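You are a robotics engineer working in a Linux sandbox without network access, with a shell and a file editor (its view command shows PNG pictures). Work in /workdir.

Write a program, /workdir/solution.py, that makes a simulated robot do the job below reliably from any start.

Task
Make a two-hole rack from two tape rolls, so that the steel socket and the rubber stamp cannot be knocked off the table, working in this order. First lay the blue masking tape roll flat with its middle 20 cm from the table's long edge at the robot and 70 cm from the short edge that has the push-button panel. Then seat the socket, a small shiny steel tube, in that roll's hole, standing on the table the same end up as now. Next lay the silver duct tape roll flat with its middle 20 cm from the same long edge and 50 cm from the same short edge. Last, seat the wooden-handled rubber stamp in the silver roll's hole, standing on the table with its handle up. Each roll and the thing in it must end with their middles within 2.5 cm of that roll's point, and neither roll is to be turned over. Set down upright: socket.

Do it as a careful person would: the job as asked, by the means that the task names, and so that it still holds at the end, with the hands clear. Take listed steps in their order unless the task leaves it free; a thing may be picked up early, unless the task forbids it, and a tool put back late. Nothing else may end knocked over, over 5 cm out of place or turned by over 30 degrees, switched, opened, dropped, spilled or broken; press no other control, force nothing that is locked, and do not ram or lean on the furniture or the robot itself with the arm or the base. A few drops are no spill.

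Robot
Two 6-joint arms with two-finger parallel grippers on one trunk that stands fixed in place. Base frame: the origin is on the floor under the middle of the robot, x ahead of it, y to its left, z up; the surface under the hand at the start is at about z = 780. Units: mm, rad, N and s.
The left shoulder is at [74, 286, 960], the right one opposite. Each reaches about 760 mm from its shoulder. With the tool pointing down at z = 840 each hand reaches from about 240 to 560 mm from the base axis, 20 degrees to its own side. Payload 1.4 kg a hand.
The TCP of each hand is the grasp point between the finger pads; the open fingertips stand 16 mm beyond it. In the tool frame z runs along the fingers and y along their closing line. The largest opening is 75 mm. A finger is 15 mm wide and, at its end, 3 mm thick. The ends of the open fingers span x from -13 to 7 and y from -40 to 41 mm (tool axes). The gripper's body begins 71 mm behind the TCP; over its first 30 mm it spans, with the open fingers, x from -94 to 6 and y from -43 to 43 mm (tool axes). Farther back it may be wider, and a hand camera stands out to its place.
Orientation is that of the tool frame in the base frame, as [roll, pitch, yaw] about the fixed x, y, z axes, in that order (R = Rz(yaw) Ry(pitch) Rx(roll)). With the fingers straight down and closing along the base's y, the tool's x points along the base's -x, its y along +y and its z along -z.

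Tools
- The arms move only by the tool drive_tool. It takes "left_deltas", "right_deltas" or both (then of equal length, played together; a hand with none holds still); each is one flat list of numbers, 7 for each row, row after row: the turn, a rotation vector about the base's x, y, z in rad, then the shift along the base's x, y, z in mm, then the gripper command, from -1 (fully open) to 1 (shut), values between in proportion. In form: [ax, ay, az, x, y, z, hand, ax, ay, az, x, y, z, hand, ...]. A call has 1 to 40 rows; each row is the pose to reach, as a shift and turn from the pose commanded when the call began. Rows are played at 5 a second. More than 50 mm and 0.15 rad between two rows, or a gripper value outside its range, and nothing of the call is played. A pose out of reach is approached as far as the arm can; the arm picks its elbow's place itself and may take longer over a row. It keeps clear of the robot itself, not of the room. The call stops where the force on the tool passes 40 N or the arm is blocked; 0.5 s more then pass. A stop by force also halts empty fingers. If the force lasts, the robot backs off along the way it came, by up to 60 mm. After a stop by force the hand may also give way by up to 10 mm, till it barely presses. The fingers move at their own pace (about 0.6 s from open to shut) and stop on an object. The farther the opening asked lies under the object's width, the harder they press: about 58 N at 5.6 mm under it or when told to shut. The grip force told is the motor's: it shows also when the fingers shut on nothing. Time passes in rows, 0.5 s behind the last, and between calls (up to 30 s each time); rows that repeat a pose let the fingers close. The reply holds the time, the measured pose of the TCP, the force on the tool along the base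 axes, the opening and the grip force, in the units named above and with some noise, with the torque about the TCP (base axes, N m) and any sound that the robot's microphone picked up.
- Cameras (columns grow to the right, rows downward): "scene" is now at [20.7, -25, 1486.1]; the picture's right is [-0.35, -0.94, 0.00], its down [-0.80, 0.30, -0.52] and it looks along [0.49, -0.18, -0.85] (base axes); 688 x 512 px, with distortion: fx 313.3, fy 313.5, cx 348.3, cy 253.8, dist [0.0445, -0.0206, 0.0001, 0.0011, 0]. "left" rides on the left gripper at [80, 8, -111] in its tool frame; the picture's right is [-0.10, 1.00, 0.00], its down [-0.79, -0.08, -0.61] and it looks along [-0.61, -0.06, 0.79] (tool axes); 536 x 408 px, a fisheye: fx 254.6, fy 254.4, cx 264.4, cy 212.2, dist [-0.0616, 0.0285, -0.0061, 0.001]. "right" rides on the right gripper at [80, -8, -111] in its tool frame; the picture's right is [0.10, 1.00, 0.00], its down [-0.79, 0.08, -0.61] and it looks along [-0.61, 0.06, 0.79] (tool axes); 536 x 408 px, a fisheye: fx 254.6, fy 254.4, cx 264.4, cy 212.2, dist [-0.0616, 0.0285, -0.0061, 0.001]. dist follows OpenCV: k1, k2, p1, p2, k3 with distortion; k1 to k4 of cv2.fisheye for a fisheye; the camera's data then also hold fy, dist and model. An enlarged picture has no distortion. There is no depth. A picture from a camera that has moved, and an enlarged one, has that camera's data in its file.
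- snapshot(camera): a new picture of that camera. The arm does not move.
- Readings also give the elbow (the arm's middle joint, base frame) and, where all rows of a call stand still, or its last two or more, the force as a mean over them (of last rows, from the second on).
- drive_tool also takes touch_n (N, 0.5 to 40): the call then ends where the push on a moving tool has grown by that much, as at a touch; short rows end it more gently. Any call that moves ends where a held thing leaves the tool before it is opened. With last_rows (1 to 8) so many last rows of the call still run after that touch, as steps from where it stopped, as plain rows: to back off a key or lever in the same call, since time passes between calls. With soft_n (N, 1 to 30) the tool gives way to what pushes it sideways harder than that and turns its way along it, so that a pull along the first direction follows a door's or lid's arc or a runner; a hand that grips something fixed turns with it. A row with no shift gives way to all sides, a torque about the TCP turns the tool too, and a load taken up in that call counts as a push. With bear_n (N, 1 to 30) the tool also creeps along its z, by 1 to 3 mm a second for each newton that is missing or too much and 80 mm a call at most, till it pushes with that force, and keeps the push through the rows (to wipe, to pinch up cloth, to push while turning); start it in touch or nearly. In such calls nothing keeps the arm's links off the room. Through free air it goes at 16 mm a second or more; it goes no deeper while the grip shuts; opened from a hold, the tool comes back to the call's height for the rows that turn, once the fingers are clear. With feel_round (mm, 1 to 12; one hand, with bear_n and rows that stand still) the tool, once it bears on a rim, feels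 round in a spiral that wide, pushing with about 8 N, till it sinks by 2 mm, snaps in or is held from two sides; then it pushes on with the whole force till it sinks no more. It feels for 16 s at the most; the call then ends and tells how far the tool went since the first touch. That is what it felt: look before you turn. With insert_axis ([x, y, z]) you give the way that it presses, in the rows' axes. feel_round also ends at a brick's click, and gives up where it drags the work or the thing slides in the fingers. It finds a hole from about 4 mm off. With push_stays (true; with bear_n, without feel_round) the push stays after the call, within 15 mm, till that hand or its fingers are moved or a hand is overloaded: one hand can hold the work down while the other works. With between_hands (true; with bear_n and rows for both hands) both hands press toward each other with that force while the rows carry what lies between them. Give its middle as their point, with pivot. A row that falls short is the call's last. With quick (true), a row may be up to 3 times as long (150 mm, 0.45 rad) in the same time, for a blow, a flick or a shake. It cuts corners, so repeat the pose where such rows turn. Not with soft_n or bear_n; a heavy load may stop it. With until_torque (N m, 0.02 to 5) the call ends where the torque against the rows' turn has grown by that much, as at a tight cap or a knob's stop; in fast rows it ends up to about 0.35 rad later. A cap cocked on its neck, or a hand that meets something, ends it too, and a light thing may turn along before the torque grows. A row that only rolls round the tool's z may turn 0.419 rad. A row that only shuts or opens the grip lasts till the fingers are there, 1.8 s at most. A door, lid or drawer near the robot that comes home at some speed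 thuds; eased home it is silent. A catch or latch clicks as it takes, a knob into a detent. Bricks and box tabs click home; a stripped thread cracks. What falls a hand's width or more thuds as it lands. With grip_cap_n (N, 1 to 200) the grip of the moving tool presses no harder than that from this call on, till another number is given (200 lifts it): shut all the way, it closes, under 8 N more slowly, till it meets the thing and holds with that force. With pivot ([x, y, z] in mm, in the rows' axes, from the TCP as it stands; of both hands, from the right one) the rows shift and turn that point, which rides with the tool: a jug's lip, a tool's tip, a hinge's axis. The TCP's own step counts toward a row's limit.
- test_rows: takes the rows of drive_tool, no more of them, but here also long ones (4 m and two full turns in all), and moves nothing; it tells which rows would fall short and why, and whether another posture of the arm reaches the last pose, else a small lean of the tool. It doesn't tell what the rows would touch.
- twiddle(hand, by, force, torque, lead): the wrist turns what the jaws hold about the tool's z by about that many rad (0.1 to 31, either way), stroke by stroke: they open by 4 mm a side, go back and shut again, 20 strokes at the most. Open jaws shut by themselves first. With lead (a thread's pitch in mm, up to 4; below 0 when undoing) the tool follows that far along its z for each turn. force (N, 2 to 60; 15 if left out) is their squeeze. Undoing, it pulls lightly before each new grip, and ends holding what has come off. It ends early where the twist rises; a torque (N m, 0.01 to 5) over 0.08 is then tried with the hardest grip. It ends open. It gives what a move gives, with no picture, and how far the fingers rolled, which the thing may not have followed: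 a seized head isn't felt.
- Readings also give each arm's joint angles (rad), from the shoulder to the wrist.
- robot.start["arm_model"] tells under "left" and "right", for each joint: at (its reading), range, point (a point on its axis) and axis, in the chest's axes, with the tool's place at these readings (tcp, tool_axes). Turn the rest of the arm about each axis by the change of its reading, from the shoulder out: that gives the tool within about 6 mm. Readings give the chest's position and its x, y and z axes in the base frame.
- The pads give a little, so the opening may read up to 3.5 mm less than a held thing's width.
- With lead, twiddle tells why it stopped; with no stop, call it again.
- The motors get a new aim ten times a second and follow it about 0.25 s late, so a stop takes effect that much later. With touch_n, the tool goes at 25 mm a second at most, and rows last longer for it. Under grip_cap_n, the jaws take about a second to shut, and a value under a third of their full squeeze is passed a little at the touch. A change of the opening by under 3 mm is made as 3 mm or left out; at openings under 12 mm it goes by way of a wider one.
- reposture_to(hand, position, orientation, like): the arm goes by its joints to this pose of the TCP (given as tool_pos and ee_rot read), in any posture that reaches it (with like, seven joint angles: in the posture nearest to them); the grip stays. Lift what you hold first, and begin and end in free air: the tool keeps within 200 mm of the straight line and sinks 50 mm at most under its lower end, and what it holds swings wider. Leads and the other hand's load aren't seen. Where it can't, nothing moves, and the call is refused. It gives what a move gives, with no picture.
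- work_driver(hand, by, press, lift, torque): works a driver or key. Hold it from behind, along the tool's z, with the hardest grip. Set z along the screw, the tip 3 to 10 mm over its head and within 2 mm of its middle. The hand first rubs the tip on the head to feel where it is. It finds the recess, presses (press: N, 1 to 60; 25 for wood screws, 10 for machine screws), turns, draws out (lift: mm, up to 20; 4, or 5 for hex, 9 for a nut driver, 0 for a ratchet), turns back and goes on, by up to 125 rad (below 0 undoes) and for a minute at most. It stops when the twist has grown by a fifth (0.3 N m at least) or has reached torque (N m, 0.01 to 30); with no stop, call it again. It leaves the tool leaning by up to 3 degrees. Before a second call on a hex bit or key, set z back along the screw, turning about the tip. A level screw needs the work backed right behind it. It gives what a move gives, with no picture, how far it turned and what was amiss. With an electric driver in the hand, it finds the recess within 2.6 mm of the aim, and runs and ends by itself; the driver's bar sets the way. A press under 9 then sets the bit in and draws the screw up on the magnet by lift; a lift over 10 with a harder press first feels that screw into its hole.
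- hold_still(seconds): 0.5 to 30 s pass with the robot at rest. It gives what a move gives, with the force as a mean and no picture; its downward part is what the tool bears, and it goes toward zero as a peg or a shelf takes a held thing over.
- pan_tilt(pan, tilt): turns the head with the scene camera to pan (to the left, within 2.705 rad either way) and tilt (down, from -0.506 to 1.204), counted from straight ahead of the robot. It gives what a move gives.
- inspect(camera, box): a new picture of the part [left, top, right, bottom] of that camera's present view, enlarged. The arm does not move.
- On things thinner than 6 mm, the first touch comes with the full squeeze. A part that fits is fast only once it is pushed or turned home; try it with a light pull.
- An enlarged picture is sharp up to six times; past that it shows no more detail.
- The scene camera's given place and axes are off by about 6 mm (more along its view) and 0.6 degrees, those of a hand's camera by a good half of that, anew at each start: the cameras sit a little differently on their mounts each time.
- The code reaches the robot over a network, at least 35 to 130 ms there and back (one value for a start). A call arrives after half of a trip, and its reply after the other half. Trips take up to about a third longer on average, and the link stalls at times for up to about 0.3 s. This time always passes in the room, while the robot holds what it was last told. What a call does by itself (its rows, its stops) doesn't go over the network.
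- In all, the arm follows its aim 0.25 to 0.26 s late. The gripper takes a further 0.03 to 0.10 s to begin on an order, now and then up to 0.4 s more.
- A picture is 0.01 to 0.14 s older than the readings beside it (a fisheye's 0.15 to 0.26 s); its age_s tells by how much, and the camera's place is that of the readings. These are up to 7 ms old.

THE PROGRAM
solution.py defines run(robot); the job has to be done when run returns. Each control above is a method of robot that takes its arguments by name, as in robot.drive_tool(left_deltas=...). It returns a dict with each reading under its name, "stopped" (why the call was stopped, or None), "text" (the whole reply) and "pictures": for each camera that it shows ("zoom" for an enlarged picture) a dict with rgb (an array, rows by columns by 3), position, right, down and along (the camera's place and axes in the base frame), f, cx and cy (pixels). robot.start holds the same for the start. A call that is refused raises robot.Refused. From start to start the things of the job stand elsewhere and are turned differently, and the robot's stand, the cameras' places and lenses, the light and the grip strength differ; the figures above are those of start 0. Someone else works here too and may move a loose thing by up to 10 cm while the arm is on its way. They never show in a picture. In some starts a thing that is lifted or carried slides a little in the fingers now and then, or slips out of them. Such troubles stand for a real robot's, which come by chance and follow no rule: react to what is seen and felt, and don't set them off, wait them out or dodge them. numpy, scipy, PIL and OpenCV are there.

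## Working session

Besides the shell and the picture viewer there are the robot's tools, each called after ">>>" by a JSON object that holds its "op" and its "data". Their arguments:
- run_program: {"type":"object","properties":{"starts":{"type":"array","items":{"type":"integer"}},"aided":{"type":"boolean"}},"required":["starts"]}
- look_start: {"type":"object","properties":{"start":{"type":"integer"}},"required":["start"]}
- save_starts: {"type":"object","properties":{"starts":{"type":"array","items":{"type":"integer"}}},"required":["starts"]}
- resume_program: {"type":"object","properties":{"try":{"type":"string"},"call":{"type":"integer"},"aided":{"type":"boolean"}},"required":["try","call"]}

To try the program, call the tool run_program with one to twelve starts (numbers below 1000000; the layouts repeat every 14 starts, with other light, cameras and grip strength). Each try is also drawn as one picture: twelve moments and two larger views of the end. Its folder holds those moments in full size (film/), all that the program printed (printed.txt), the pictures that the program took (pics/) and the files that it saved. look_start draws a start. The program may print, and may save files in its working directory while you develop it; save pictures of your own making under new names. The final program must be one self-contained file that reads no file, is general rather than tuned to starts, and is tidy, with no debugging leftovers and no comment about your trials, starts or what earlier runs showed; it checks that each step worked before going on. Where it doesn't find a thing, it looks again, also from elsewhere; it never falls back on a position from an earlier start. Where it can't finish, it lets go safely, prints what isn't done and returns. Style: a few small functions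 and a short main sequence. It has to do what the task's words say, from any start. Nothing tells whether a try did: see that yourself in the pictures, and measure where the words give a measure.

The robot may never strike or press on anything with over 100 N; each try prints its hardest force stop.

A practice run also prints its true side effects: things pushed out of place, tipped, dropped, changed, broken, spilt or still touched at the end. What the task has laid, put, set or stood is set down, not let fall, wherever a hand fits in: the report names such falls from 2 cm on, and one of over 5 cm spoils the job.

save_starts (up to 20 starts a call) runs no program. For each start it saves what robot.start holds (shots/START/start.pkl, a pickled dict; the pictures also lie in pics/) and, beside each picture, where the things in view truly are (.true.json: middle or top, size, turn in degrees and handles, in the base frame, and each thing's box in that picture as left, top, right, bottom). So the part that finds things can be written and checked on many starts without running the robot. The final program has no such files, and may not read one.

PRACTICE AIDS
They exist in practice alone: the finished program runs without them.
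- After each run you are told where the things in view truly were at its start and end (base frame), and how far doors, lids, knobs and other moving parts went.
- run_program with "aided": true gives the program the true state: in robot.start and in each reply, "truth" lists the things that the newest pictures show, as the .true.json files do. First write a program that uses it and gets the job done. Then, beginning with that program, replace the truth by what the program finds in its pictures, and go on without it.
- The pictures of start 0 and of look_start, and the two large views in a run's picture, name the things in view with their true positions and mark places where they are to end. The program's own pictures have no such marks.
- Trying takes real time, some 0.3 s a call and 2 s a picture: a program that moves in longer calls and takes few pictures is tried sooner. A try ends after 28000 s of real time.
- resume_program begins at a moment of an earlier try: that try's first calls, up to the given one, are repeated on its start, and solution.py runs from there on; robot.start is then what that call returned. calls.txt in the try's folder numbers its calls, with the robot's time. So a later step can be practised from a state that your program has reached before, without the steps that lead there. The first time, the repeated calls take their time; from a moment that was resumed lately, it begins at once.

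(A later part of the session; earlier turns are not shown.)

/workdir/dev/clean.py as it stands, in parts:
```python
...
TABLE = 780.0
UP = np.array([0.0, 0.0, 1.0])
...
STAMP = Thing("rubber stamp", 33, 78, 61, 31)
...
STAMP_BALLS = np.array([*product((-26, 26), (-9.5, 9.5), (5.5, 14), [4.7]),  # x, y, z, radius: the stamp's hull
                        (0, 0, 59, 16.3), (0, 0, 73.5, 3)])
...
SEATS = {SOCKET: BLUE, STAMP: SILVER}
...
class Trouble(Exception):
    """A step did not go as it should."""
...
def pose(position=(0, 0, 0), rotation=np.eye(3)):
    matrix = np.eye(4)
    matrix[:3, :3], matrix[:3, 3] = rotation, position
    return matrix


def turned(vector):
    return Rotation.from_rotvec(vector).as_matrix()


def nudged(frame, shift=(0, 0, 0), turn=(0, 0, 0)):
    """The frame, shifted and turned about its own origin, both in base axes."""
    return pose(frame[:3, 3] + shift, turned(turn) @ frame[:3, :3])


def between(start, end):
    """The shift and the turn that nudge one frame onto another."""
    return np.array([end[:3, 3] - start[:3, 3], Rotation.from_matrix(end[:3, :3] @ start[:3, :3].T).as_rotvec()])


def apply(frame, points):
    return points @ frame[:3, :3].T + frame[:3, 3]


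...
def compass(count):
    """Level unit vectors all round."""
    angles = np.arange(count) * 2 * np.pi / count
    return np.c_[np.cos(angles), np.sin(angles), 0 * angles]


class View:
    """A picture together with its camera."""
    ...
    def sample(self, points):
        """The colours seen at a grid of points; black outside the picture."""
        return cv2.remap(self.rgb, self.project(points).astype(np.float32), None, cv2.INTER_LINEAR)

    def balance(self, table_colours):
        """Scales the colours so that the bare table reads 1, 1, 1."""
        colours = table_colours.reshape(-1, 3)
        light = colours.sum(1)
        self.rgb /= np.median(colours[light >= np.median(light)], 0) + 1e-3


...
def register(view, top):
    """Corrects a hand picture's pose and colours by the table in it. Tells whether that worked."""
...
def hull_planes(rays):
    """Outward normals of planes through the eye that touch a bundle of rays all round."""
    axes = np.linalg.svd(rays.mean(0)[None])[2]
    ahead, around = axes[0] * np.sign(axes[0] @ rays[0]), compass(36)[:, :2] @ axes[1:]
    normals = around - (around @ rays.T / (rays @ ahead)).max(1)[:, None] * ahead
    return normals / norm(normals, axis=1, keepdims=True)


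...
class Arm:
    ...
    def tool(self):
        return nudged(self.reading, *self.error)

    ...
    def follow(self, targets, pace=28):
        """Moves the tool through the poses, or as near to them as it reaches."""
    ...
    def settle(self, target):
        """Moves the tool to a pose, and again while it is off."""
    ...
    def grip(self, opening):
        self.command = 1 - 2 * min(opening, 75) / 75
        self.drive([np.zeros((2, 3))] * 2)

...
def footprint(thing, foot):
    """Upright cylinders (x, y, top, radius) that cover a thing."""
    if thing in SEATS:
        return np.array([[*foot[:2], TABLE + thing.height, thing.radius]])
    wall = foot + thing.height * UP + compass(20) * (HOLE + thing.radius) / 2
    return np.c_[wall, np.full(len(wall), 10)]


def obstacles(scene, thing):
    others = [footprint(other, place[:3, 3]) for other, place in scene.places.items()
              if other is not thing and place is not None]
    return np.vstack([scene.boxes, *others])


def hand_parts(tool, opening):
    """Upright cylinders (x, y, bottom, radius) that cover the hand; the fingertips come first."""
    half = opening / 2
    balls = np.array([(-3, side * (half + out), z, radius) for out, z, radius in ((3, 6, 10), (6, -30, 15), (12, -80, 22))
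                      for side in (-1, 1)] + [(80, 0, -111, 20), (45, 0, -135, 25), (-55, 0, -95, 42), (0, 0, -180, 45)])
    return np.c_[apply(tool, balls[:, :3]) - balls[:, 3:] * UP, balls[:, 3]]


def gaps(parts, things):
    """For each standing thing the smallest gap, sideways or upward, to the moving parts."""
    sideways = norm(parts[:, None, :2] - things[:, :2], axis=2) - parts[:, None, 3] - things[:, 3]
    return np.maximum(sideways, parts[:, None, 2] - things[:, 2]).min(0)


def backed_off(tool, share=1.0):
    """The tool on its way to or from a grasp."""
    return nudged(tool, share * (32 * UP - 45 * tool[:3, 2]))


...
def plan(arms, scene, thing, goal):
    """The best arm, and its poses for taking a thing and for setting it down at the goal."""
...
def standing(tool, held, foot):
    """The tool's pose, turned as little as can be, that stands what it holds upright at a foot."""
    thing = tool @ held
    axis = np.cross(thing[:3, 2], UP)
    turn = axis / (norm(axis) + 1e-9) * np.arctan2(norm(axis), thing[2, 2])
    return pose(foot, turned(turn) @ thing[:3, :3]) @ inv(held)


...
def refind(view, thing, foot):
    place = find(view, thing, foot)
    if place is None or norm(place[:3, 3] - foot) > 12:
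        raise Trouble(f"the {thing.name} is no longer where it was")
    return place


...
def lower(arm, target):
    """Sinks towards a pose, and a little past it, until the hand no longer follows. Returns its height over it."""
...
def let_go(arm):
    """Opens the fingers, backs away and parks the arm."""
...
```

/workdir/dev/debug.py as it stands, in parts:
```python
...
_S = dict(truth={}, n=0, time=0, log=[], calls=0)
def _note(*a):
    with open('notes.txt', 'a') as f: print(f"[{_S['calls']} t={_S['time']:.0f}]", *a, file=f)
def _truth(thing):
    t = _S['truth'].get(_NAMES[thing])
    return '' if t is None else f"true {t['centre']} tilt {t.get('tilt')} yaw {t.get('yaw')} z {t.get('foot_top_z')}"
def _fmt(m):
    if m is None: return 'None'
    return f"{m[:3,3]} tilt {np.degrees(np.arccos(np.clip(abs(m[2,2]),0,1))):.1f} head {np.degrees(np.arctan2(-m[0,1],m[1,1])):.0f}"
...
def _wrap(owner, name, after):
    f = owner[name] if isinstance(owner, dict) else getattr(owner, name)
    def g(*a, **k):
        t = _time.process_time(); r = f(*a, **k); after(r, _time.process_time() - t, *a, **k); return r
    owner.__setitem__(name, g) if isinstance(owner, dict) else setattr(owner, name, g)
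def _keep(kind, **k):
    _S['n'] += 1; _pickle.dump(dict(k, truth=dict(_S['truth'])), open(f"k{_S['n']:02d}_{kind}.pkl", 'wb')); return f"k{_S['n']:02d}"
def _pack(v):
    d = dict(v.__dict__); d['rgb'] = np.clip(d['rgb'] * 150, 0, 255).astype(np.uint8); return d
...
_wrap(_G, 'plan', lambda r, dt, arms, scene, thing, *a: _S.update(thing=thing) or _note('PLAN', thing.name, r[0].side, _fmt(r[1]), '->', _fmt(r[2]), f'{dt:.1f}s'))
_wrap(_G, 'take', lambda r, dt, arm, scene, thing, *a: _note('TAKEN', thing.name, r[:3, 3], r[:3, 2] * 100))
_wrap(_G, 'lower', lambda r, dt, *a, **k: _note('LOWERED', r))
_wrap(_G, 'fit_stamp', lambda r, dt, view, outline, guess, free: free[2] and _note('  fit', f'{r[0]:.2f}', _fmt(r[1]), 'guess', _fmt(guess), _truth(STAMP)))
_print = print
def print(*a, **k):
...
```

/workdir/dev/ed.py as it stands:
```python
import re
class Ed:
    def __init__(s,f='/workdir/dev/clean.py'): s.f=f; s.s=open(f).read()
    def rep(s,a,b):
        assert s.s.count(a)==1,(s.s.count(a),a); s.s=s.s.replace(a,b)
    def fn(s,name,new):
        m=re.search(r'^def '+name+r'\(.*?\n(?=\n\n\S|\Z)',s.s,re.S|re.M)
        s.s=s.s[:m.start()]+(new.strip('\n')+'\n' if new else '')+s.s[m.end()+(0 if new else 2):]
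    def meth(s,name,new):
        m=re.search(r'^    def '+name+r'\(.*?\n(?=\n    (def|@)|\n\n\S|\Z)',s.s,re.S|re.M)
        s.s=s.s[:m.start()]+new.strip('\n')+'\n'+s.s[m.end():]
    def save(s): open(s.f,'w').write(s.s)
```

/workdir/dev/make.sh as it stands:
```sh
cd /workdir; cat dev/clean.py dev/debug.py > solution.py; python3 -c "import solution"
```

```bash
cd /workdir/dev && cp clean.py clean_v4.py && python3 - <<'E'
from ed import Ed
e=Ed()
e.fn('find_held_stamp','')
e.fn('fit_stamp','''
def fit_stamp(view, normals, foot, yaw):
    """Moves the standing stamp's model until it touches the planes. Returns how well it fits, and its pose."""
    placed = lambda change: pose(foot + (*change[:2], 0), turned((yaw + change[2] / 40) * UP))
    misses = lambda change: (normals @ (apply(placed(change), STAMP_BALLS[:, :3]) - view.pose[:3, 3]).T
                             + STAMP_BALLS[:, 3]).max(1)
    change = np.zeros(3)
    for scale in (5, 0.6):
        change = least_squares(lambda c: np.r_[scale * np.arcsinh(misses(c) / scale), 0.03 * c], change).x
    return np.mean(1 / (1 + (misses(change) / 1.5) ** 2)), placed(change)
''')
e.rep("""    share, place = max((fit_stamp(view, hull_planes(rays), pose(foot, turned(yaw * UP)), np.array([1, 1, 0, 0, 0, 1]))
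                        for yaw in np.arange(6) * np.pi / 6), key=lambda fit: fit[0])
""","""    share, place = max((fit_stamp(view, hull_planes(rays), foot, yaw) for yaw in np.arange(6) * np.pi / 6),
                       key=lambda fit: fit[0])
""")
e.meth('look','''
    def picture(self):
        view = View(self.robot.snapshot(camera=self.side)["pictures"][self.side])
        view.balance(view.rgb[20:130, 150:-150])
        view.pose = self.tool @ self.mount
        return view

    def look(self, top):
        """Takes a hand picture and learns from it where the tool truly is. Later pictures may show too little table."""
        view = self.picture()
        if register(view, top):
            self.error = between(self.reading, view.pose @ inv(self.mount))
        elif not self.error.any():
            raise Trouble(f"the {self.side} hand camera does not recognise the table")
        view.pose = self.tool @ self.mount
        return view
''')
e.fn('check_hold','''
class Load:
    """A thing in an arm's fingers: its pose in the tool's frame when gripped, and how far it has slid down since."""

    def __init__(self, arm, thing, place):
        self.arm, self.thing, self.held, self.slid = arm, thing, inv(arm.tool) @ place, 0
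        self.feel()
        self.looks = self.near_side(0, 0)

    def feel(self):
        if not 0.5 * self.thing.grip_width < self.arm.width < self.thing.grip_width + 8:
            raise Trouble(f"the fingers do not hold the {self.thing.name}")

    def near_side(self, below, margin):
        """The level edges that the hand camera sees on an upright strip along the thing."""
        depth, half, above = (min(self.thing.radius, 12), 6, 5) if self.thing in SEATS else (self.thing.radius, 20, 12)
        toward = apply(inv(self.held), self.arm.mount[:3, 3]) * (1, 1, 0)
        toward /= norm(toward)
        up, side = np.mgrid[-2 - below:self.thing.height + above + margin, -half - margin:half + margin + 1][..., None]
        strip = apply(self.arm.tool @ self.held, 0.85 * depth * toward + up * UP + side * np.cross(toward, UP))
        return np.gradient(cv2.GaussianBlur(np.log(self.arm.picture().sample(strip) + 0.06), (0, 0), 0.8), axis=0)

    def check(self):
        """Feels that the thing is still held, and sees how far it has slid."""
        self.feel()
        likeness = cv2.matchTemplate(self.near_side(24, 2), self.looks, cv2.TM_CCOEFF_NORMED).max(1)[::-1]
        self.slid = 0 if likeness[:5].max() > 0.5 else 1.2 * max(0, likeness.argmax() - 2)

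    def over(self, tool, height):
        """The pose that holds the thing so much higher than the given pose would, had it not slid."""
        return nudged(tool, (height + self.slid) * UP)
''')
e.fn('take','''
def take(arm, scene, thing, grasp):
    """Grips a thing, looking for it twice more on the way."""
    mapped = scene.places[thing][:3, 3]
    arm.grip(thing.grip_width + 30)
    arm.follow([backed_off(grasp, 2.6), backed_off(grasp, 1.2)])
    for share in (0.5, 0):
        place = refind(arm.look(scene.top), thing, mapped)
        arm.settle(backed_off(nudged(grasp, place[:3, 3] - mapped), share))
    arm.grip(0)
    return Load(arm, thing, place)


def lift(load):
    """Lifts a thing off the table. One that slides down to the fingertips has to be gripped anew."""
    load.arm.settle(nudged(load.arm.tool, CLEARANCE * UP))
    load.check()
    if load.slid > 8:
        raise Trouble(f"the {load.thing.name} slid in the fingers")
''')
e.fn('carry','''
def carry(load, scene, setting):
    """Brings the thing over its goal: low as far as the way is free, then just clear of all that is on it."""
    arm, thing, things = load.arm, load.thing, obstacles(scene, load.thing)
    start = nudged(arm.tool, (TABLE - (arm.tool @ load.held)[2, 3]) * UP)
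    way = between(start, setting)
    path = [nudged(start, *(share * way)) for share in np.linspace(0, 1, int(norm(way[0]) / 15) + 1)]
    parts = [np.r_[hand_parts(tool, thing.grip_width),
                   footprint(thing, (tool @ load.held)[:3, 3]) - (0, 0, thing.height, 0)] for tool in path]
    room = lambda part, height: gaps(part + (0, 0, height, 0), things)
    wanted = np.clip(room(np.r_[parts[0], parts[-1]], 75) - 3, 0, 20)  # less where a tall thing stands close to an end
    heights = [next((h for h in range(CLEARANCE, 140, 5) if (room(part, h) >= wanted).all()), 140) for part in parts]
    low = next((i for i, height in enumerate(heights) if height > CLEARANCE), len(path))
    arm.follow([load.over(tool, CLEARANCE) for tool in path[1:low]])
    if low < len(path):
        for _ in range(2):
            arm.settle(load.over(path[max(low - 1, 0)], max(heights)))
            before, _ = load.slid, load.check()
            if load.slid <= before:
                break
        arm.follow([load.over(tool, max(heights)) for tool in path[low:]])
''')
e.fn('set_down','''
def set_down(load, scene, setting, roll=None):
    """Stands the held thing at its goal. Where it meets a roll's rim, it is lifted and aimed anew."""
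    arm = load.arm
    goal = foot = (setting @ load.held)[:3, 3]
    for aside in ((0, 0, 0), (0, 0, 0), *(3 * compass(4))):
        load.check()
        view = arm.look(scene.top)
        if roll:
            foot = refind(view, roll, goal)[:3, 3]
        target = load.over(standing(setting, load.held, foot + aside), 0)
        arm.settle(nudged(target, (12 + (roll.height if roll else 0)) * UP))
        height = lower(arm, target)
        load.feel()
        if height < 20:
            return
        arm.follow([nudged(arm.tool, 18 * UP)])
    raise Trouble(f"the {load.thing.name} does not come down on the table")


def bring(load, scene, tool, goal, roll=None):
    setting = standing(tool, load.held, goal)
    carry(load, scene, setting)
    set_down(load, scene, setting, roll)
''')
e.fn('move','''
def move(arms, scene, thing, goal, roll=None):
    """Takes a thing to a goal, which may be a roll's hole. If that fails, the thing is put back."""
    arm, taking, setting = plan(arms, scene, thing, goal)
    try:
        load = take(arm, scene, thing, taking)
        try:
            lift(load)
            bring(load, scene, setting, goal, roll)
        except Trouble:
            load.check()
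            bring(load, scene, taking, scene.places[thing][:3, 3])
            raise
    finally:
        let_go(arm)
''')
e.rep('''HOLE, CORE =''','''CLEARANCE = 30  # how high over the bare table a thing is carried
HOLE, CORE =''')
e.save()
E
grep -n "def lower" -A14 clean.py
```

```text
702:def lower(arm, target):
703-    """Sinks towards a pose, and a little past it, until the hand no longer follows. Returns its height over it."""
704-    behind = 0
705-    while behind < 7 and arm.tool[2, 3] > target[2, 3] - 12:
706-        height = arm.tool[2, 3]
707-        arm.follow([nudged(target, (height - 5 - target[2, 3]) * UP)])
708-        behind = max(0, behind + 4 - (height - arm.tool[2, 3]))
709-    height = arm.tool[2, 3] - target[2, 3]
710-    arm.drive([(behind * UP, np.zeros(3))])
711-    return height
712-
713-
714-def set_down(load, scene, setting, roll=None):
715-    """Stands the held thing at its goal. Where it meets a roll's rim, it is lifted and aimed anew."""
716-    arm = load.arm
```

```bash
cd /workdir/dev && python3 - <<'E'
from ed import Ed
e=Ed()
e.rep('''        for _ in range(2):
            arm.settle(load.over(path[max(low - 1, 0)], max(heights)))
            before, _ = load.slid, load.check()
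            if load.slid <= before:
                break
        arm.follow([load.over(tool, max(heights)) for tool in path[low:]])
''','''        rest = path[max(low - 1, 0):]
        arm.settle(load.over(rest[0], max(heights)))
        load.check()
        arm.follow([load.over(tool, max(heights)) for tool in rest])
''')
e.rep('''        target = load.over(standing(setting, load.held, foot + aside), 0)
        arm.settle(nudged(target, (12 + (roll.height if roll else 0)) * UP))
        height = lower(arm, target)
        load.feel()
        if height < 20:
''','''        target = standing(setting, load.held, foot + aside)
        arm.settle(load.over(target, 12 + (roll.height if roll else 0)))
        height = lower(arm, target)
        load.check()
        if height < load.slid + 20:
''')
e.save()
d=Ed('/workdir/dev/debug.py')
d.rep("""_note('TAKEN', thing.name, r[:3, 3], r[:3, 2] * 100))""","""_note('TAKEN', thing.name, r.held[:3, 3], r.held[:3, 2] * 100))""")
d.rep("""_wrap(_G, 'fit_stamp', lambda r, dt, view, outline, guess, free: free[2] and _note('  fit', f'{r[0]:.2f}', _fmt(r[1]), 'guess', _fmt(guess), _truth(STAMP)))
""","""def _after_side(r, dt, load, below, margin):
    k = _keep('side', strip=r, thing=load.thing.name, below=below, held=load.held, mount=load.arm.mount, view=_pack(_S['pic']), tool=load.arm.tool)
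    if below:
        s = cv2.matchTemplate(r, load.looks, cv2.TM_CCOEFF_NORMED).max(1)[::-1]
        _note('  SIDE', k, load.thing.name, f'zero {s[:5].max():.2f} best {s.max():.2f} at {s.argmax() - 2}', 'tool', load.arm.tool[:3, 3], _truth(load.thing))
_wrap(Arm, 'picture', lambda r, dt, *a: _S.update(pic=r))
_wrap(Load, 'near_side', _after_side)
""")
d.save()
E
sh make.sh; cat entry.py
```

```text
import re,sys,glob,numpy as np
np.set_printoptions(precision=0,suppress=True,linewidth=200)
num=lambda s:np.array([float(x) for x in re.findall(r'-?\d+\.?\d*',s)])
for f in sorted(glob.glob(f'runs/{sys.argv[1]}*/notes.txt'),key=lambda f:int(re.search(r'start(\d+)',f)[1])):
    on=False; out=[]
    for l in open(f):
        m=re.search(r'    silver duct tape roll (\[.*?\]).* true (\[.*?\])',l)
        if m and 'find' not in l: roll=num(m[2])[:2]
        if ' PLAN ' in l: on='rubber' in l
        m=re.search(r'follow \w+ \d+ (\[.*?\]).* w (\S+) true (\[.*?\]) tilt (\d+) yaw (\S+) z (\[.*?\])',l)
        if m and on:
            d=num(m[3])[:2]-roll; z=num(m[6])[0]; yaw=np.radians(float(m[5]))
            if np.hypot(*d)<20 and 818<z<838:
                a,b=d@[np.cos(yaw),np.sin(yaw)],d@[-np.sin(yaw),np.cos(yaw)]
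                out.append(f'z{z:.0f}:{d[0]:.0f},{d[1]:.0f}(gap {38-np.hypot(abs(a)+30,abs(b)+12):.0f})')
    print(f[5:-10],*out[:9])
```

>>> {"op": "run_program", "data": {"starts": [27,31,38,39,40,41,42,43,44,45,46,47], "aided": true}}

```text
start 27: the program ran to its end; ended at 302 s after 197 calls; force stops 0; side effects: none; picture: runs/014_start27/film.png
truly, at the start (base frame, mm): masking tape middle [439.0, -138.0, 792.0], turned -160.0 degrees; white table front strip top [435.0, -350.0, 780.0], turned -90.0 degrees; socket middle [413.0, 63.0, 794.0], turned -43.0 degrees; duct tape middle [531.0, 236.0, 804.0], turned 6.0 degrees; rubber stamp middle [660.0, 8.0, 819.0], turned -90.0 degrees; white box middle [680.0, -436.0, 837.0], turned -97.0 degrees
truly, at the end (base frame, mm): masking tape middle [510.0, -185.0, 792.0], turned -169.0 degrees; white table front strip top [435.0, -350.0, 780.0], turned -90.0 degrees; socket middle [513.0, -186.0, 794.0], turned -73.0 degrees; duct tape middle [509.0, 15.0, 804.0], turned -16.0 degrees; rubber stamp middle [511.0, 16.0, 819.0], turned -96.0 degrees
truly, parts that move: belt start button slides from 0 (shut) to 4 (open) mm: -0 at the start, -0 to -0 on the way, -0 at the end; kitchen scale tare button slides from 0 (shut) to 2 (open) mm: -0 at the start, -0 to -0 on the way, -0 at the end; belt stop button slides from 0 (shut) to 4 (open) mm: -0 at the start, -0 to -0 on the way, -0 at the end; belt reset button slides from 0 (shut) to 4 (open) mm: -0 at the start, -0 to -0 on the way, -0 at the end
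The rack is complete.

start 31: the program ran to its end; ended at 297 s after 197 calls; force stops 0; side effects: none; picture: runs/014_start31/film.png
truly, at the start (base frame, mm): masking tape middle [435.0, -252.0, 792.0], turned 76.0 degrees; white table front strip top [435.0, -300.0, 780.0], turned -90.0 degrees; socket middle [415.0, 59.0, 794.0], turned 28.0 degrees; duct tape middle [435.0, 231.0, 804.0], turned -73.0 degrees; rubber stamp middle [701.0, -88.0, 819.0], turned -90.0 degrees; white box middle [680.0, -450.0, 837.0], turned -97.0 degrees
truly, at the end (base frame, mm): masking tape middle [513.0, -129.0, 792.0], turned 87.0 degrees; white table front strip top [435.0, -300.0, 780.0], turned -90.0 degrees; socket middle [518.0, -128.0, 794.0], turned 9.0 degrees; duct tape middle [509.0, 64.0, 804.0], turned -89.0 degrees; rubber stamp middle [512.0, 69.0, 819.0], turned -54.0 degrees
truly, parts that move: kitchen scale tare button slides from 0 (shut) to 2 (open) mm: -0 at the start, -0 to -0 on the way, -0 at the end; belt start button slides from 0 (shut) to 4 (open) mm: -0 at the start, -0 to -0 on the way, -0 at the end
The rack is complete.

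start 38: the program ran to its end; ended at 285 s after 202 calls; force stops 0; side effects: none; picture: runs/014_start38/film.png
truly, at the start (base frame, mm): masking tape middle [514.0, -192.0, 792.0], turned 128.0 degrees; white table front strip top [435.0, -250.0, 780.0], turned -90.0 degrees; socket middle [366.0, 82.0, 794.0], turned -76.0 degrees; duct tape middle [435.0, 291.0, 804.0], turned 90.0 degrees; rubber stamp middle [658.0, 127.0, 819.0], turned -90.0 degrees; kitchen scale tare button middle [634.0, 275.0, 799.0], slid to -0.0 (shut 0.0, open 2.0); white box middle [680.0, -308.0, 837.0], turned -97.0 degrees
truly, at the end (base frame, mm): masking tape middle [509.0, -82.0, 792.0], turned 145.0 degrees; white table front strip top [435.0, -250.0, 780.0], turned -90.0 degrees; socket middle [512.0, -81.0, 794.0], turned -91.0 degrees; duct tape middle [513.0, 116.0, 804.0], turned 69.0 degrees; rubber stamp middle [518.0, 117.0, 819.0], turned -67.0 degrees
truly, parts that move: kitchen scale tare button slides from 0 (shut) to 2 (open) mm: -0 at the start, -0 to -0 on the way, -0 at the end; belt start button slides from 0 (shut) to 4 (open) mm: -0 at the start, -0 to -0 on the way, -0 at the end; belt stop button slides from 0 (shut) to 4 (open) mm: -0 at the start, -0 to -0 on the way, -0 at the end
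The rack is complete.

start 39: the program ran to its end; ended at 64 s after 40 calls; force stops 0; side effects: none; picture: runs/014_start39/film.png
truly, at the start (base frame, mm): masking tape middle [403.0, -297.0, 792.0], turned 63.0 degrees; white table front strip top [435.0, -300.0, 780.0], turned -90.0 degrees; socket middle [399.0, 15.0, 794.0], turned -57.0 degrees; duct tape middle [359.0, 268.0, 804.0], turned -168.0 degrees; rubber stamp middle [748.0, 114.0, 819.0], turned -90.0 degrees; white box middle [660.0, -230.0, 837.0], turned -86.0 degrees; kitchen scale tare button middle [634.0, 225.0, 799.0], slid to -0.0 (shut 0.0, open 2.0)
truly, at the end (base frame, mm): masking tape middle [394.0, -297.0, 792.0], turned 76.0 degrees; white table front strip top [435.0, -300.0, 780.0], turned -90.0 degrees; socket middle [399.0, 15.0, 794.0], turned -57.0 degrees; duct tape middle [359.0, 268.0, 804.0], turned -168.0 degrees; rubber stamp middle [748.0, 114.0, 819.0], turned -90.0 degrees
truly, parts that move: kitchen scale tare button slides from 0 (shut) to 2 (open) mm: -0 at the start, -0 to -0 on the way, -0 at the end; belt start button slides from 0 (shut) to 4 (open) mm: -0 at the start, -0 to -0 on the way, -0 at the end
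occurred:

Traceback (most recent call last):
  File "solution.py", line 895, in run
    try: _run(_Robot(robot))
         ~~~~^^^^^^^^^^^^^^^
  File "solution.py", line 825, in run
    do_step(arms, scene, undone[0])
    ~~~~~~~^^^^^^^^^^^^^^^^^^^^^^^^
  File "solution.py", line 808, in do_step
    move(arms, scene, thing, goal, roll)
    ~~~~^^^^^^^^^^^^^^^^^^^^^^^^^^^^^^^^
  File "solution.py", line 758, in move
    bring(load, scene, taking, scene.places[thing][:3, 3])
    ~~~~~^^^^^^^^^^^^^^^^^^^^^^^^^^^^^^^^^^^^^^^^^^^^^^^^^
  File "solution.py", line 733, in bring
    carry(load, scene, setting)
    ~~~~~^^^^^^^^^^^^^^^^^^^^^^
  File "solution.py", line 692, in carry
    arm.follow([load.over(tool, CLEARANCE) for tool in path[1:low]])
    ~~~~~~~~~~^^^^^^^^^^^^^^^^^^^^^^^^^^^^^^^^^^^^^^^^^^^^^^^^^^^^^^
  File "solution.py", line 859, in g
    t = _time.process_time(); r = f(*a, **k); after(r, _time.process_time() - t, *a, **k); return r
                                              ~~~~~^^^^^^^^^^^^^^^^^^^^^^^^^^^^^^^^^^^^^^
  File "solution.py", line 871, in _after_follow
    e = between(targets[-1], arm.tool)
                ~~~~~~~^^^^
IndexError: list index out of range

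start 40: the program ran to its end; ended at 872 s after 580 calls; force stops 0; side effects: none; picture: runs/014_start40/film.png
truly, at the start (base frame, mm): masking tape middle [417.0, -316.0, 792.0], turned 18.0 degrees; white table front strip top [435.0, -300.0, 780.0], turned -90.0 degrees; socket middle [467.0, 6.0, 794.0], turned 120.0 degrees; duct tape middle [383.0, 237.0, 804.0], turned -111.0 degrees; rubber stamp middle [649.0, 131.0, 819.0], turned -90.0 degrees; white box middle [660.0, -188.0, 837.0], turned -86.0 degrees
truly, at the end (base frame, mm): masking tape middle [525.0, -130.0, 792.0], turned -167.0 degrees; white table front strip top [435.0, -300.0, 780.0], turned -90.0 degrees; socket middle [467.0, 6.0, 794.0], turned 120.0 degrees; duct tape middle [383.0, 237.0, 804.0], turned -111.0 degrees; rubber stamp middle [649.0, 131.0, 819.0], turned -90.0 degrees
truly, parts that move: kitchen scale tare button slides from 0 (shut) to 2 (open) mm: -0 at the start, -0 to -0 on the way, -0 at the end; belt start button slides from 0 (shut) to 4 (open) mm: -0 at the start, -0 to -0 on the way, -0 at the end
the blue masking tape roll is no longer where it was
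Not in place: blue masking tape roll, socket, silver duct tape roll, rubber stamp

start 41: the program ran to its end; ended at 298 s after 193 calls; force stops 0; side effects: none; picture: runs/014_start41/film.png
truly, at the start (base frame, mm): masking tape middle [439.0, -138.0, 792.0], turned -160.0 degrees; white table front strip top [435.0, -350.0, 780.0], turned -90.0 degrees; socket middle [413.0, 63.0, 794.0], turned -43.0 degrees; duct tape middle [531.0, 236.0, 804.0], turned 6.0 degrees; rubber stamp middle [660.0, 8.0, 819.0], turned -90.0 degrees; white box middle [660.0, -216.0, 837.0], turned -86.0 degrees
truly, at the end (base frame, mm): masking tape middle [512.0, -181.0, 792.0], turned -167.0 degrees; white table front strip top [435.0, -350.0, 780.0], turned -90.0 degrees; socket middle [513.0, -181.0, 794.0], turned -74.0 degrees; duct tape middle [504.0, 16.0, 804.0], turned -17.0 degrees; rubber stamp middle [506.0, 18.0, 819.0], turned -96.0 degrees
truly, parts that move: belt start button slides from 0 (shut) to 4 (open) mm: -0 at the start, -0 to -0 on the way, -0 at the end; kitchen scale tare button slides from 0 (shut) to 2 (open) mm: -0 at the start, -0 to -0 on the way, -0 at the end; belt stop button slides from 0 (shut) to 4 (open) mm: -0 at the start, -0 to -0 on the way, -0 at the end; belt reset button slides from 0 (shut) to 4 (open) mm: -0 at the start, -0 to -0 on the way, -0 at the end
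The rack is complete.

start 42: the program ran to its end; ended at 126 s after 75 calls; force stops 0; side effects: masking tape was let fall 3 cm into its place; picture: runs/014_start42/film.png
truly, at the start (base frame, mm): masking tape middle [338.0, -340.0, 792.0], turned -30.0 degrees; white table front strip top [385.0, -350.0, 780.0], turned -90.0 degrees; socket middle [293.0, -210.0, 794.0], turned -99.0 degrees; duct tape middle [346.0, 151.0, 804.0], turned 148.0 degrees; rubber stamp middle [681.0, -128.0, 819.0], turned -90.0 degrees; white box middle [610.0, -369.0, 837.0], turned -86.0 degrees; kitchen scale tare button middle [584.0, 175.0, 799.0], slid to -0.0 (shut 0.0, open 2.0)
truly, at the end (base frame, mm): masking tape middle [440.0, -196.0, 792.0], turned 31.0 degrees; white table front strip top [385.0, -350.0, 780.0], turned -90.0 degrees; socket middle [293.0, -210.0, 794.0], turned -99.0 degrees; duct tape middle [346.0, 151.0, 804.0], turned 148.0 degrees; rubber stamp middle [681.0, -128.0, 819.0], turned -90.0 degrees
truly, parts that move: kitchen scale tare button slides from 0 (shut) to 2 (open) mm: -0 at the start, -0 to -0 on the way, -0 at the end; belt start button slides from 0 (shut) to 4 (open) mm: -0 at the start, -0 to -0 on the way, -0 at the end; belt stop button slides from 0 (shut) to 4 (open) mm: -0 at the start, -0 to -0 on the way, -0 at the end
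Traceback (most recent call last):
  File "solution.py", line 895, in run
    try: _run(_Robot(robot))
         ~~~~^^^^^^^^^^^^^^^
  File "solution.py", line 825, in run
    do_step(arms, scene, undone[0])
    ~~~~~~~^^^^^^^^^^^^^^^^^^^^^^^^
  File "solution.py", line 808, in do_step
    move(arms, scene, thing, goal, roll)
    ~~~~^^^^^^^^^^^^^^^^^^^^^^^^^^^^^^^^
  File "solution.py", line 755, in move
    bring(load, scene, setting, goal, roll)
    ~~~~~^^^^^^^^^^^^^^^^^^^^^^^^^^^^^^^^^^
  File "solution.py", line 733, in bring
    carry(load, scene, setting)
    ~~~~~^^^^^^^^^^^^^^^^^^^^^^
  File "solution.py", line 692, in carry
    arm.follow([load.over(tool, CLEARANCE) for tool in path[1:low]])
    ~~~~~~~~~~^^^^^^^^^^^^^^^^^^^^^^^^^^^^^^^^^^^^^^^^^^^^^^^^^^^^^^
  File "solution.py", line 859, in g
    t = _time.process_time(); r = f(*a, **k); after(r, _time.process_time() - t, *a, **k); return r
                                              ~~~~~^^^^^^^^^^^^^^^^^^^^^^^^^^^^^^^^^^^^^^
  File "solution.py", line 871, in _after_follow
    e = between(targets[-1], arm.tool)
                ~~~~~~~^^^^
IndexError: list index out of range

start 43: the program ran to its end; ended at 284 s after 196 calls; force stops 0; side effects: none; picture: runs/014_start43/film.png
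truly, at the start (base frame, mm): masking tape middle [459.0, -308.0, 792.0], turned 114.0 degrees; white table front strip top [435.0, -300.0, 780.0], turned -90.0 degrees; socket middle [365.0, -52.0, 794.0], turned 9.0 degrees; duct tape middle [535.0, 117.0, 804.0], turned -92.0 degrees; rubber stamp middle [679.0, -192.0, 819.0], turned -90.0 degrees
truly, at the end (base frame, mm): masking tape middle [511.0, -132.0, 792.0], turned 138.0 degrees; white table front strip top [435.0, -300.0, 780.0], turned -90.0 degrees; socket middle [515.0, -133.0, 794.0], turned -10.0 degrees; duct tape middle [507.0, 63.0, 804.0], turned -98.0 degrees; rubber stamp middle [509.0, 66.0, 819.0], turned -61.0 degrees
truly, parts that move: kitchen scale tare button slides from 0 (shut) to 2 (open) mm: -0 at the start, -0 to -0 on the way, -0 at the end; belt start button slides from 0 (shut) to 4 (open) mm: -0 at the start, -0 to -0 on the way, -0 at the end
The rack is complete.

start 44: the program ran to its end; ended at 282 s after 196 calls; force stops 0; side effects: none; picture: runs/014_start44/film.png
truly, at the start (base frame, mm): masking tape middle [361.0, -100.0, 792.0], turned 110.0 degrees; white table front strip top [385.0, -300.0, 780.0], turned -90.0 degrees; socket middle [326.0, 15.0, 794.0], turned -157.0 degrees; duct tape middle [353.0, 147.0, 804.0], turned 64.0 degrees; rubber stamp middle [612.0, -8.0, 819.0], turned -90.0 degrees; kitchen scale tare button middle [584.0, 225.0, 799.0], slid to -0.0 (shut 0.0, open 2.0); white box middle [630.0, -424.0, 837.0], turned -97.0 degrees; kitchen scale middle [670.0, 280.0, 789.0], turned -90.0 degrees
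truly, at the end (base frame, mm): masking tape middle [463.0, -132.0, 792.0], turned 100.0 degrees; white table front strip top [385.0, -300.0, 780.0], turned -90.0 degrees; socket middle [467.0, -133.0, 794.0], turned 176.0 degrees; duct tape middle [465.0, 66.0, 804.0], turned 55.0 degrees; rubber stamp middle [469.0, 68.0, 819.0], turned -76.0 degrees
truly, parts that move: kitchen scale tare button slides from 0 (shut) to 2 (open) mm: -0 at the start, -0 to -0 on the way, -0 at the end; belt start button slides from 0 (shut) to 4 (open) mm: -0 at the start, -0 to -0 on the way, -0 at the end; belt stop button slides from 0 (shut) to 4 (open) mm: -0 at the start, -0 to -0 on the way, -0 at the end
The rack is complete.

start 45: the program ran to its end; ended at 279 s after 195 calls; force stops 0; side effects: none; picture: runs/014_start45/film.png
truly, at the start (base frame, mm): masking tape middle [435.0, -252.0, 792.0], turned 76.0 degrees; white table front strip top [435.0, -300.0, 780.0], turned -90.0 degrees; socket middle [415.0, 59.0, 794.0], turned 28.0 degrees; duct tape middle [435.0, 231.0, 804.0], turned -73.0 degrees; rubber stamp middle [701.0, -88.0, 819.0], turned -90.0 degrees; white box middle [680.0, -450.0, 837.0], turned -97.0 degrees
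truly, at the end (base frame, mm): masking tape middle [511.0, -134.0, 792.0], turned 89.0 degrees; white table front strip top [435.0, -300.0, 780.0], turned -90.0 degrees; socket middle [515.0, -133.0, 794.0], turned 12.0 degrees; duct tape middle [508.0, 64.0, 804.0], turned -89.0 degrees; rubber stamp middle [511.0, 68.0, 819.0], turned -40.0 degrees
truly, parts that move: kitchen scale tare button slides from 0 (shut) to 2 (open) mm: -0 at the start, -0 to -0 on the way, -0 at the end; belt start button slides from 0 (shut) to 4 (open) mm: -0 at the start, -0 to -0 on the way, -0 at the end
The rack is complete.

start 46: the program ran to its end; ended at 255 s after 165 calls; force stops 0; side effects: none; picture: runs/014_start46/film.png
truly, at the start (base frame, mm): masking tape middle [458.0, -267.0, 792.0], turned 114.0 degrees; white table front strip top [485.0, -300.0, 780.0], turned -90.0 degrees; socket middle [515.0, 144.0, 794.0], turned -14.0 degrees; duct tape middle [482.0, 289.0, 804.0], turned 112.0 degrees; rubber stamp middle [681.0, 82.0, 819.0], turned -90.0 degrees; kitchen scale tare button middle [684.0, 225.0, 799.0], slid to -0.0 (shut 0.0, open 2.0)
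truly, at the end (base frame, mm): masking tape middle [559.0, -132.0, 792.0], turned 129.0 degrees; white table front strip top [485.0, -300.0, 780.0], turned -90.0 degrees; socket middle [562.0, -133.0, 794.0], turned -40.0 degrees; duct tape middle [557.0, 68.0, 804.0], turned 92.0 degrees; rubber stamp middle [680.0, 81.0, 819.0], turned -90.0 degrees
truly, parts that move: kitchen scale tare button slides from 0 (shut) to 2 (open) mm: -0 at the start, -0 to -0 on the way, -0 at the end; belt start button slides from 0 (shut) to 4 (open) mm: -0 at the start, -0 to -0 on the way, -0 at the end; belt stop button slides from 0 (shut) to 4 (open) mm: -0 at the start, -0 to -0 on the way, -0 at the end
Traceback (most recent call last):
  File "solution.py", line 895, in run
    try: _run(_Robot(robot))
         ~~~~^^^^^^^^^^^^^^^
  File "solution.py", line 825, in run
    do_step(arms, scene, undone[0])
    ~~~~~~~^^^^^^^^^^^^^^^^^^^^^^^^
  File "solution.py", line 808, in do_step
    move(arms, scene, thing, goal, roll)
    ~~~~^^^^^^^^^^^^^^^^^^^^^^^^^^^^^^^^
  File "solution.py", line 755, in move
    bring(load, scene, setting, goal, roll)
    ~~~~~^^^^^^^^^^^^^^^^^^^^^^^^^^^^^^^^^^
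  File "solution.py", line 733, in bring
    carry(load, scene, setting)
    ~~~~~^^^^^^^^^^^^^^^^^^^^^^
  File "solution.py", line 692, in carry
    arm.follow([load.over(tool, CLEARANCE) for tool in path[1:low]])
    ~~~~~~~~~~^^^^^^^^^^^^^^^^^^^^^^^^^^^^^^^^^^^^^^^^^^^^^^^^^^^^^^
  File "solution.py", line 859, in g
    t = _time.process_time(); r = f(*a, **k); after(r, _time.process_time() - t, *a, **k); return r
                                              ~~~~~^^^^^^^^^^^^^^^^^^^^^^^^^^^^^^^^^^^^^^
  File "solution.py", line 871, in _after_follow
    e = between(targets[-1], arm.tool)
                ~~~~~~~^^^^
IndexError: list index out of range

start 47: the program ran to its end; ended at 113 s after 61 calls; force stops 0; side effects: masking tape was let fall 3 cm into its place; picture: runs/014_start47/film.png
truly, at the start (base frame, mm): masking tape middle [507.0, -202.0, 792.0], turned 17.0 degrees; white table front strip top [485.0, -350.0, 780.0], turned -90.0 degrees; socket middle [488.0, -62.0, 794.0], turned -61.0 degrees; duct tape middle [461.0, 192.0, 804.0], turned 130.0 degrees; rubber stamp middle [697.0, -33.0, 819.0], turned -90.0 degrees
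truly, at the end (base frame, mm): masking tape middle [444.0, -131.0, 792.0], turned 26.0 degrees; white table front strip top [485.0, -350.0, 780.0], turned -90.0 degrees; socket middle [488.0, -62.0, 794.0], turned -61.0 degrees; duct tape middle [461.0, 192.0, 804.0], turned 130.0 degrees; rubber stamp middle [697.0, -33.0, 819.0], turned -90.0 degrees
truly, parts that move: kitchen scale tare button slides from 0 (shut) to 2 (open) mm: -0 at the start, -0 to -0 on the way, -0 at the end; belt start button slides from 0 (shut) to 4 (open) mm: -0 at the start, -0 to -0 on the way, -0 at the end
the blue masking tape roll is no longer where it was
Traceback (most recent call last):
  File "solution.py", line 895, in run
    try: _run(_Robot(robot))
         ~~~~^^^^^^^^^^^^^^^
  File "solution.py", line 825, in run
    do_step(arms, scene, undone[0])
    ~~~~~~~^^^^^^^^^^^^^^^^^^^^^^^^
  File "solution.py", line 808, in do_step
    move(arms, scene, thing, goal, roll)
    ~~~~^^^^^^^^^^^^^^^^^^^^^^^^^^^^^^^^
  File "solution.py", line 755, in move
    bring(load, scene, setting, goal, roll)
    ~~~~~^^^^^^^^^^^^^^^^^^^^^^^^^^^^^^^^^^
  File "solution.py", line 733, in bring
    carry(load, scene, setting)
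    ~~~~~^^^^^^^^^^^^^^^^^^^^^^
  File "solution.py", line 692, in carry
    arm.follow([load.over(tool, CLEARANCE) for tool in path[1:low]])
    ~~~~~~~~~~^^^^^^^^^^^^^^^^^^^^^^^^^^^^^^^^^^^^^^^^^^^^^^^^^^^^^^
  File "solution.py", line 859, in g
    t = _time.process_time(); r = f(*a, **k); after(r, _time.process_time() - t, *a, **k); return r
                                              ~~~~~^^^^^^^^^^^^^^^^^^^^^^^^^^^^^^^^^^^^^^
  File "solution.py", line 871, in _after_follow
    e = between(targets[-1], arm.tool)
                ~~~~~~~^^^^
IndexError: list index out of range
```

```bash
cd /workdir && python3 - <<'E'
import sys; sys.path.insert(0,'dev')
from ed import Ed
d=Ed('/workdir/dev/debug.py')
d.rep("    e = between(targets[-1], arm.tool)\n","    if not targets: return\n    e = between(targets[-1], arm.tool)\n")
d.save()
E
grep -E "SURVEY|    blue|PLAN|LOWERED|TAKEN|PRINT" runs/014_start40/notes.txt | cut -c1-170 | head -24; echo; awk '/PLAN blue/{n++} n==3' runs/014_start40/notes.txt | cut -c1-215 | head -36
```

```text
[22 t=23] SURVEY k01 7.4s points [array([ 528. , -139.2]), array([526.5,  60.8])] eye [  33.3    7.8 1507.8]
[22 t=23]     blue masking tape roll [ 437.8 -326.2  780. ] tilt 0.0 head -0 true [417.0, -316.0, 792.0] tilt 0 yaw 18.0 z [780.0, 805.0]
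[22 t=23] PLAN blue masking tape roll right [ 429.  -372.7  801. ] tilt 25.0 head -4 -> [ 538.  -185.4  801. ] tilt 25.0 head 19 4.5s
[33 t=53] TAKEN blue masking tape roll [ 8.7 47.2 22.4] [-43.7   0.1 -89.9]
[47 t=70] LOWERED -1.3322370271374666
[62 t=83] SURVEY k09 6.8s points [array([ 528.2, -139. ]), array([526.6,  61. ])] eye [  33.3    7.9 1508. ]
[62 t=83]     blue masking tape roll [ 547.8 -134.7  780. ] tilt 0.0 head -0 true [527.0, -128.0, 792.0] tilt 0 yaw 23.0 z [780.0, 805.0]
[62 t=83] PLAN blue masking tape roll right [527.4 -92.  801. ] tilt 25.0 head 19 -> [507.6 -96.4 801. ] tilt 25.0 head 19 3.5s
[73 t=122] PRINT the blue masking tape roll is no longer where it was
[81 t=122] SURVEY k12 8.8s points [array([ 528. , -139.1]), array([526.5,  60.9])] eye [  33.3    7.9 1507.8]
[81 t=122]     blue masking tape roll [ 475.3 -155.2  780. ] tilt 0.0 head -0 true [456.0, -149.0, 792.0] tilt 0 yaw 25.0 z [780.0, 805.0]
[81 t=122] PLAN blue masking tape roll right [ 485.5 -201.5  801. ] tilt 25.0 head 19 -> [ 538.  -185.4  801. ] tilt 25.0 head 19 4.2s
[91 t=156] TAKEN blue masking tape roll [ 7.7 47.1 22.3] [-42.8  -0.3 -90.4]
[104 t=170] LOWERED -0.3424607757575586
[119 t=183] SURVEY k20 8.7s points [array([ 528.1, -139.1]), array([526.5,  60.9])] eye [  33.3    7.9 1507.8]
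[119 t=183]     blue masking tape roll [ 543.9 -136.7  780. ] tilt 0.0 head -0 true [523.0, -130.0, 792.0] tilt 0 yaw 10.0 z [780.0, 805.0]
[119 t=183] PLAN blue masking tape roll right [ 553.6 -183.1  801. ] tilt 25.0 head 19 -> [ 538.  -185.4  801. ] tilt 25.0 head 19 5.8s
[130 t=219] TAKEN blue masking tape roll [ 7.4 46.2 22.2] [-43.6   0.3 -90. ]
[145 t=234] LOWERED -0.08646417003933493
[160 t=247] SURVEY k28 6.8s points [array([ 528.1, -139.1]), array([526.6,  60.9])] eye [  33.3    7.9 1507.8]
[160 t=247]     blue masking tape roll [ 547.4 -135.3  780. ] tilt 0.0 head -0 true [527.0, -129.0, 792.0] tilt 0 yaw -11.0 z [780.0, 805.0]
[160 t=247] PLAN blue masking tape roll right [ 557.1 -181.7  801. ] tilt 25.0 head 19 -> [ 538.1 -185.4  801. ] tilt 25.0 head 19 3.4s
[171 t=279] TAKEN blue masking tape roll [ 7.9 45.9 21.9] [-43.6  -0.3 -90. ]
[189 t=297] LOWERED -1.5907150034148572

[81 t=122] PLAN blue masking tape roll right [ 485.5 -201.5  801. ] tilt 25.0 head 19 -> [ 538.  -185.4  801. ] tilt 25.0 head 19 4.2s
[82 t=137]   grip 48 48.3 0.0 [ 149.2 -591.2 1021.8] tilt 11.5 head -73
[83 t=145]   follow right 2 [ 463.3 -207.1  887.9] tilt 24.8 head 19 off [-0.6  1.9 -0.4] [0.3 0.3 0.3] F [-0.4, -0.3, 1.7] w 48.3 
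[84 t=145] look k13 right [ 467.9 -216.4  900.4] tilt 27.1 head 22 error [ 4.6 -9.3 12.5] [-0.9 -2.7  2.2] w 48.3 2.5s
[84 t=145]   find blue masking tape roll [ 475.9 -155.1  780. ] tilt 0.0 head -0 near [ 475.3 -155.2  780. ] true [456.0, -149.0, 792.0] tilt 0 yaw 25.0 z [780.0, 805.0] 0.1s
[85 t=150]   follow right 1 [ 475.4 -205.9  837.1] tilt 24.6 head 19 off [-1.7 -1.5 -0.3] [-0.7  0.1 -0.3] F [1.2, -0.3, 0.9] w 48.3 
[86 t=150]   follow right 1 [ 476.7 -204.5  836.7] tilt 25.0 head 20 off [-0.4 -0.1 -0.7] [0.2 0.1 0.3] F [1.5, 0.9, -1.2] w 48.3 
[87 t=150] look k14 right [ 476.5 -202.6  834.7] tilt 25.0 head 20 error [ 4.4 -7.4 10.5] [-0.8 -2.7  2.4] w 48.3 2.4s
[87 t=150]   find blue masking tape roll [ 476. -155.  780.] tilt 0.0 head -0 near [ 475.3 -155.2  780. ] true [456.0, -149.0, 792.0] tilt 0 yaw 25.0 z [780.0, 805.0] 0.1s
[88 t=154]   follow right 1 [ 487.4 -202.2  803. ] tilt 25.3 head 19 off [ 1.2 -0.9  2. ] [ 0.1 -0.3 -0.2] F [-4.9, -0.7, 3.3] w 48.3 
[89 t=155]   follow right 1 [ 486.7 -200.2  803. ] tilt 25.0 head 19 off [0.5 1.1 2. ] [ 0. -0. -0.] F [-5.0, -2.2, 2.7] w 48.3 
[90 t=156]   grip 0 17.6 55.5 [ 489.  -200.4  803.5] tilt 25.3 head 19
[91 t=156] TAKEN blue masking tape roll [ 7.7 47.1 22.3] [-42.8  -0.3 -90.4]
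[92 t=158]   follow right 1 [ 482.7 -201.5  823.3] tilt 23.8 head 19 off [ -6.3  -1.1 -10.2] [-0.7  1.3 -0.2] F [-0.5, -0.3, -3.6] w 17.6 true [466.0, -149.0, 813.0] tilt 1 yaw 10.0 z [798.0, 827.0]
[93 t=159]   follow right 1 [ 490.4 -200.7  834.2] tilt 25.1 head 19 off [ 1.4 -0.3  0.7] [-0.1  0.2  0.4] F [0.7, -0.3, -2.3] w 17.6 true [472.0, -146.0, 824.0] tilt 1 yaw 10.0 z [810.0, 837.0]
[94 t=159]   SIDE k16 blue masking tape roll zero 0.89 best 0.89 at 0 tool [ 490.4 -200.7  834.2] true [472.0, -146.0, 824.0] tilt 1 yaw 10.0 z [810.0, 837.0]
[95 t=160]   follow right 3 [ 540.6 -183.8  833.1] tilt 25.8 head 19 off [-0.3  0.7 -0.4] [ 0.2 -0.4 -0.2] F [-4.7, -2.0, -1.5] w 17.6 true [524.0, -131.0, 823.0] tilt 1 yaw 9.0 z [809.0, 837.0]
[96 t=160]   SIDE k17 blue masking tape roll zero 0.85 best 0.85 at 0 tool [ 540.6 -183.8  833.1] true [524.0, -131.0, 823.0] tilt 1 yaw 9.0 z [809.0, 837.0]
[97 t=160] look k18 right [ 541.6 -185.2  833. ] tilt 25.7 head 19 error [ 5.4 -8.8 10.4] [-0.8 -2.7  2.3] w 17.6 2.5s
[98 t=164]   follow right 1 [ 540.5 -184.9  817.3] tilt 25.1 head 19 off [-0.3 -0.4  1.8] [0.  0.2 0.4] F [-1.0, 0.5, 0.4] w 17.6 true [522.0, -131.0, 807.0] tilt 1 yaw 10.0 z [793.0, 821.0]
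[99 t=165]   follow right 1 [ 541.7 -184.8  813.5] tilt 25.4 head 18 off [ 0.9 -0.3  1.2] [-0.1 -0.1 -0.5] F [0.8, 0.1, 2.0] w 17.6 true [524.0, -131.0, 803.0] tilt 1 yaw 9.0 z [789.0, 817.0]
[100 t=166]   follow right 1 [ 539.8 -183.9  807.7] tilt 25.2 head 19 off [-1.   0.6 -0.8] [-0.1  0.1  0. ] F [0.6, -1.0, 0.4] w 17.6 true [522.0, -130.0, 797.0] tilt 1 yaw 10.0 z [784.0, 811.0]
[101 t=167]   follow right 1 [ 541.9 -185.8  803.8] tilt 25.5 head 19 off [ 1.1 -1.3  1.1] [-0.1 -0.2  0.2] F [1.2, 0.1, 1.3] w 17.6 true [523.0, -130.0, 793.0] tilt 1 yaw 10.0 z [780.0, 807.0]
[102 t=168]   follow right 1 [ 541.3 -183.3  803.6] tilt 25.5 head 19 off [0.5 1.2 4.8] [-0.  -0.2  0.1] F [0.4, 0.0, 3.8] w 17.6 true [523.0, -130.0, 793.0] tilt 1 yaw 10.0 z [780.0, 807.0]
[103 t=169]   follow right 1 [ 541.8 -185.9  803.2] tilt 25.5 head 19 off [ 1.  -1.4  4.6] [ 0.2 -0.1 -0.1] F [-2.2, -1.0, 6.5] w 17.6 true [523.0, -130.0, 794.0] tilt 1 yaw 10.0 z [780.0, 808.0]
[104 t=170] LOWERED -0.3424607757575586
[105 t=170]   SIDE k19 blue masking tape roll zero 0.98 best 0.98 at 0 tool [ 541.9 -185.9  803.5] true [524.0, -130.0, 794.0] tilt 1 yaw 10.0 z [780.0, 808.0]
[106 t=171]   grip 36 35.5 0.1 [ 541.8 -184.9  803.4] tilt 25.5 head 19
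[107 t=172]   follow right 1 [ 541.5 -184.7  815.4] tilt 25.4 head 19 off [-0.3  0.2 -3. ] [ 0.   0.2 -0.3] F [1.7, 0.7, -2.4] w 35.5 
[108 t=173]   follow right 1 [ 524.  -189.9  893.6] tilt 26.1 head 19 off [0.5 1.5 2.6] [ 0.3 -0.5  0.1] F [-0.6, 1.0, -2.6] w 35.5 
[109 t=175]   follow right 1 [ 494.7 -200.4  993. ] tilt 25.6 head 19 off [0.4 1.5 0.8] [ 0.  -0.1  0.3] F [-0.8, 1.0, -4.2] w 35.5 
[110 t=177]   follow right 1 [ 382.1 -300.6 1019.9] tilt 17.2 head -0 off [ 2.1 -0.6 -0.1] [-0.1  0.  -0.1] F [2.2, 1.1, 1.6] w 35.5 
[111 t=181]   follow right 1 [ 147.5 -589.8 1025.1] tilt 12.4 head -73 off [-2.5  0.2  5.1] [-1.   0.1 -0.7] F [-1.1, 2.9, -1.8] w 35.5 
[119 t=183] SURVEY k20 8.7s points [array([ 528.1, -139.1]), array([526.5,  60.9])] eye [  33.3    7.9 1507.8]
[119 t=183]     blue masking tape roll [ 543.9 -136.7  780. ] tilt 0.0 head -0 true [523.0, -130.0, 792.0] tilt 0 yaw 10.0 z [780.0, 805.0]
[119 t=183]     silver duct tape roll [398.3 233.3 780. ] tilt 0.0 head -0 true [383.0, 237.0, 804.0] tilt 0 yaw -111.0 z [780.0, 828.0]
```

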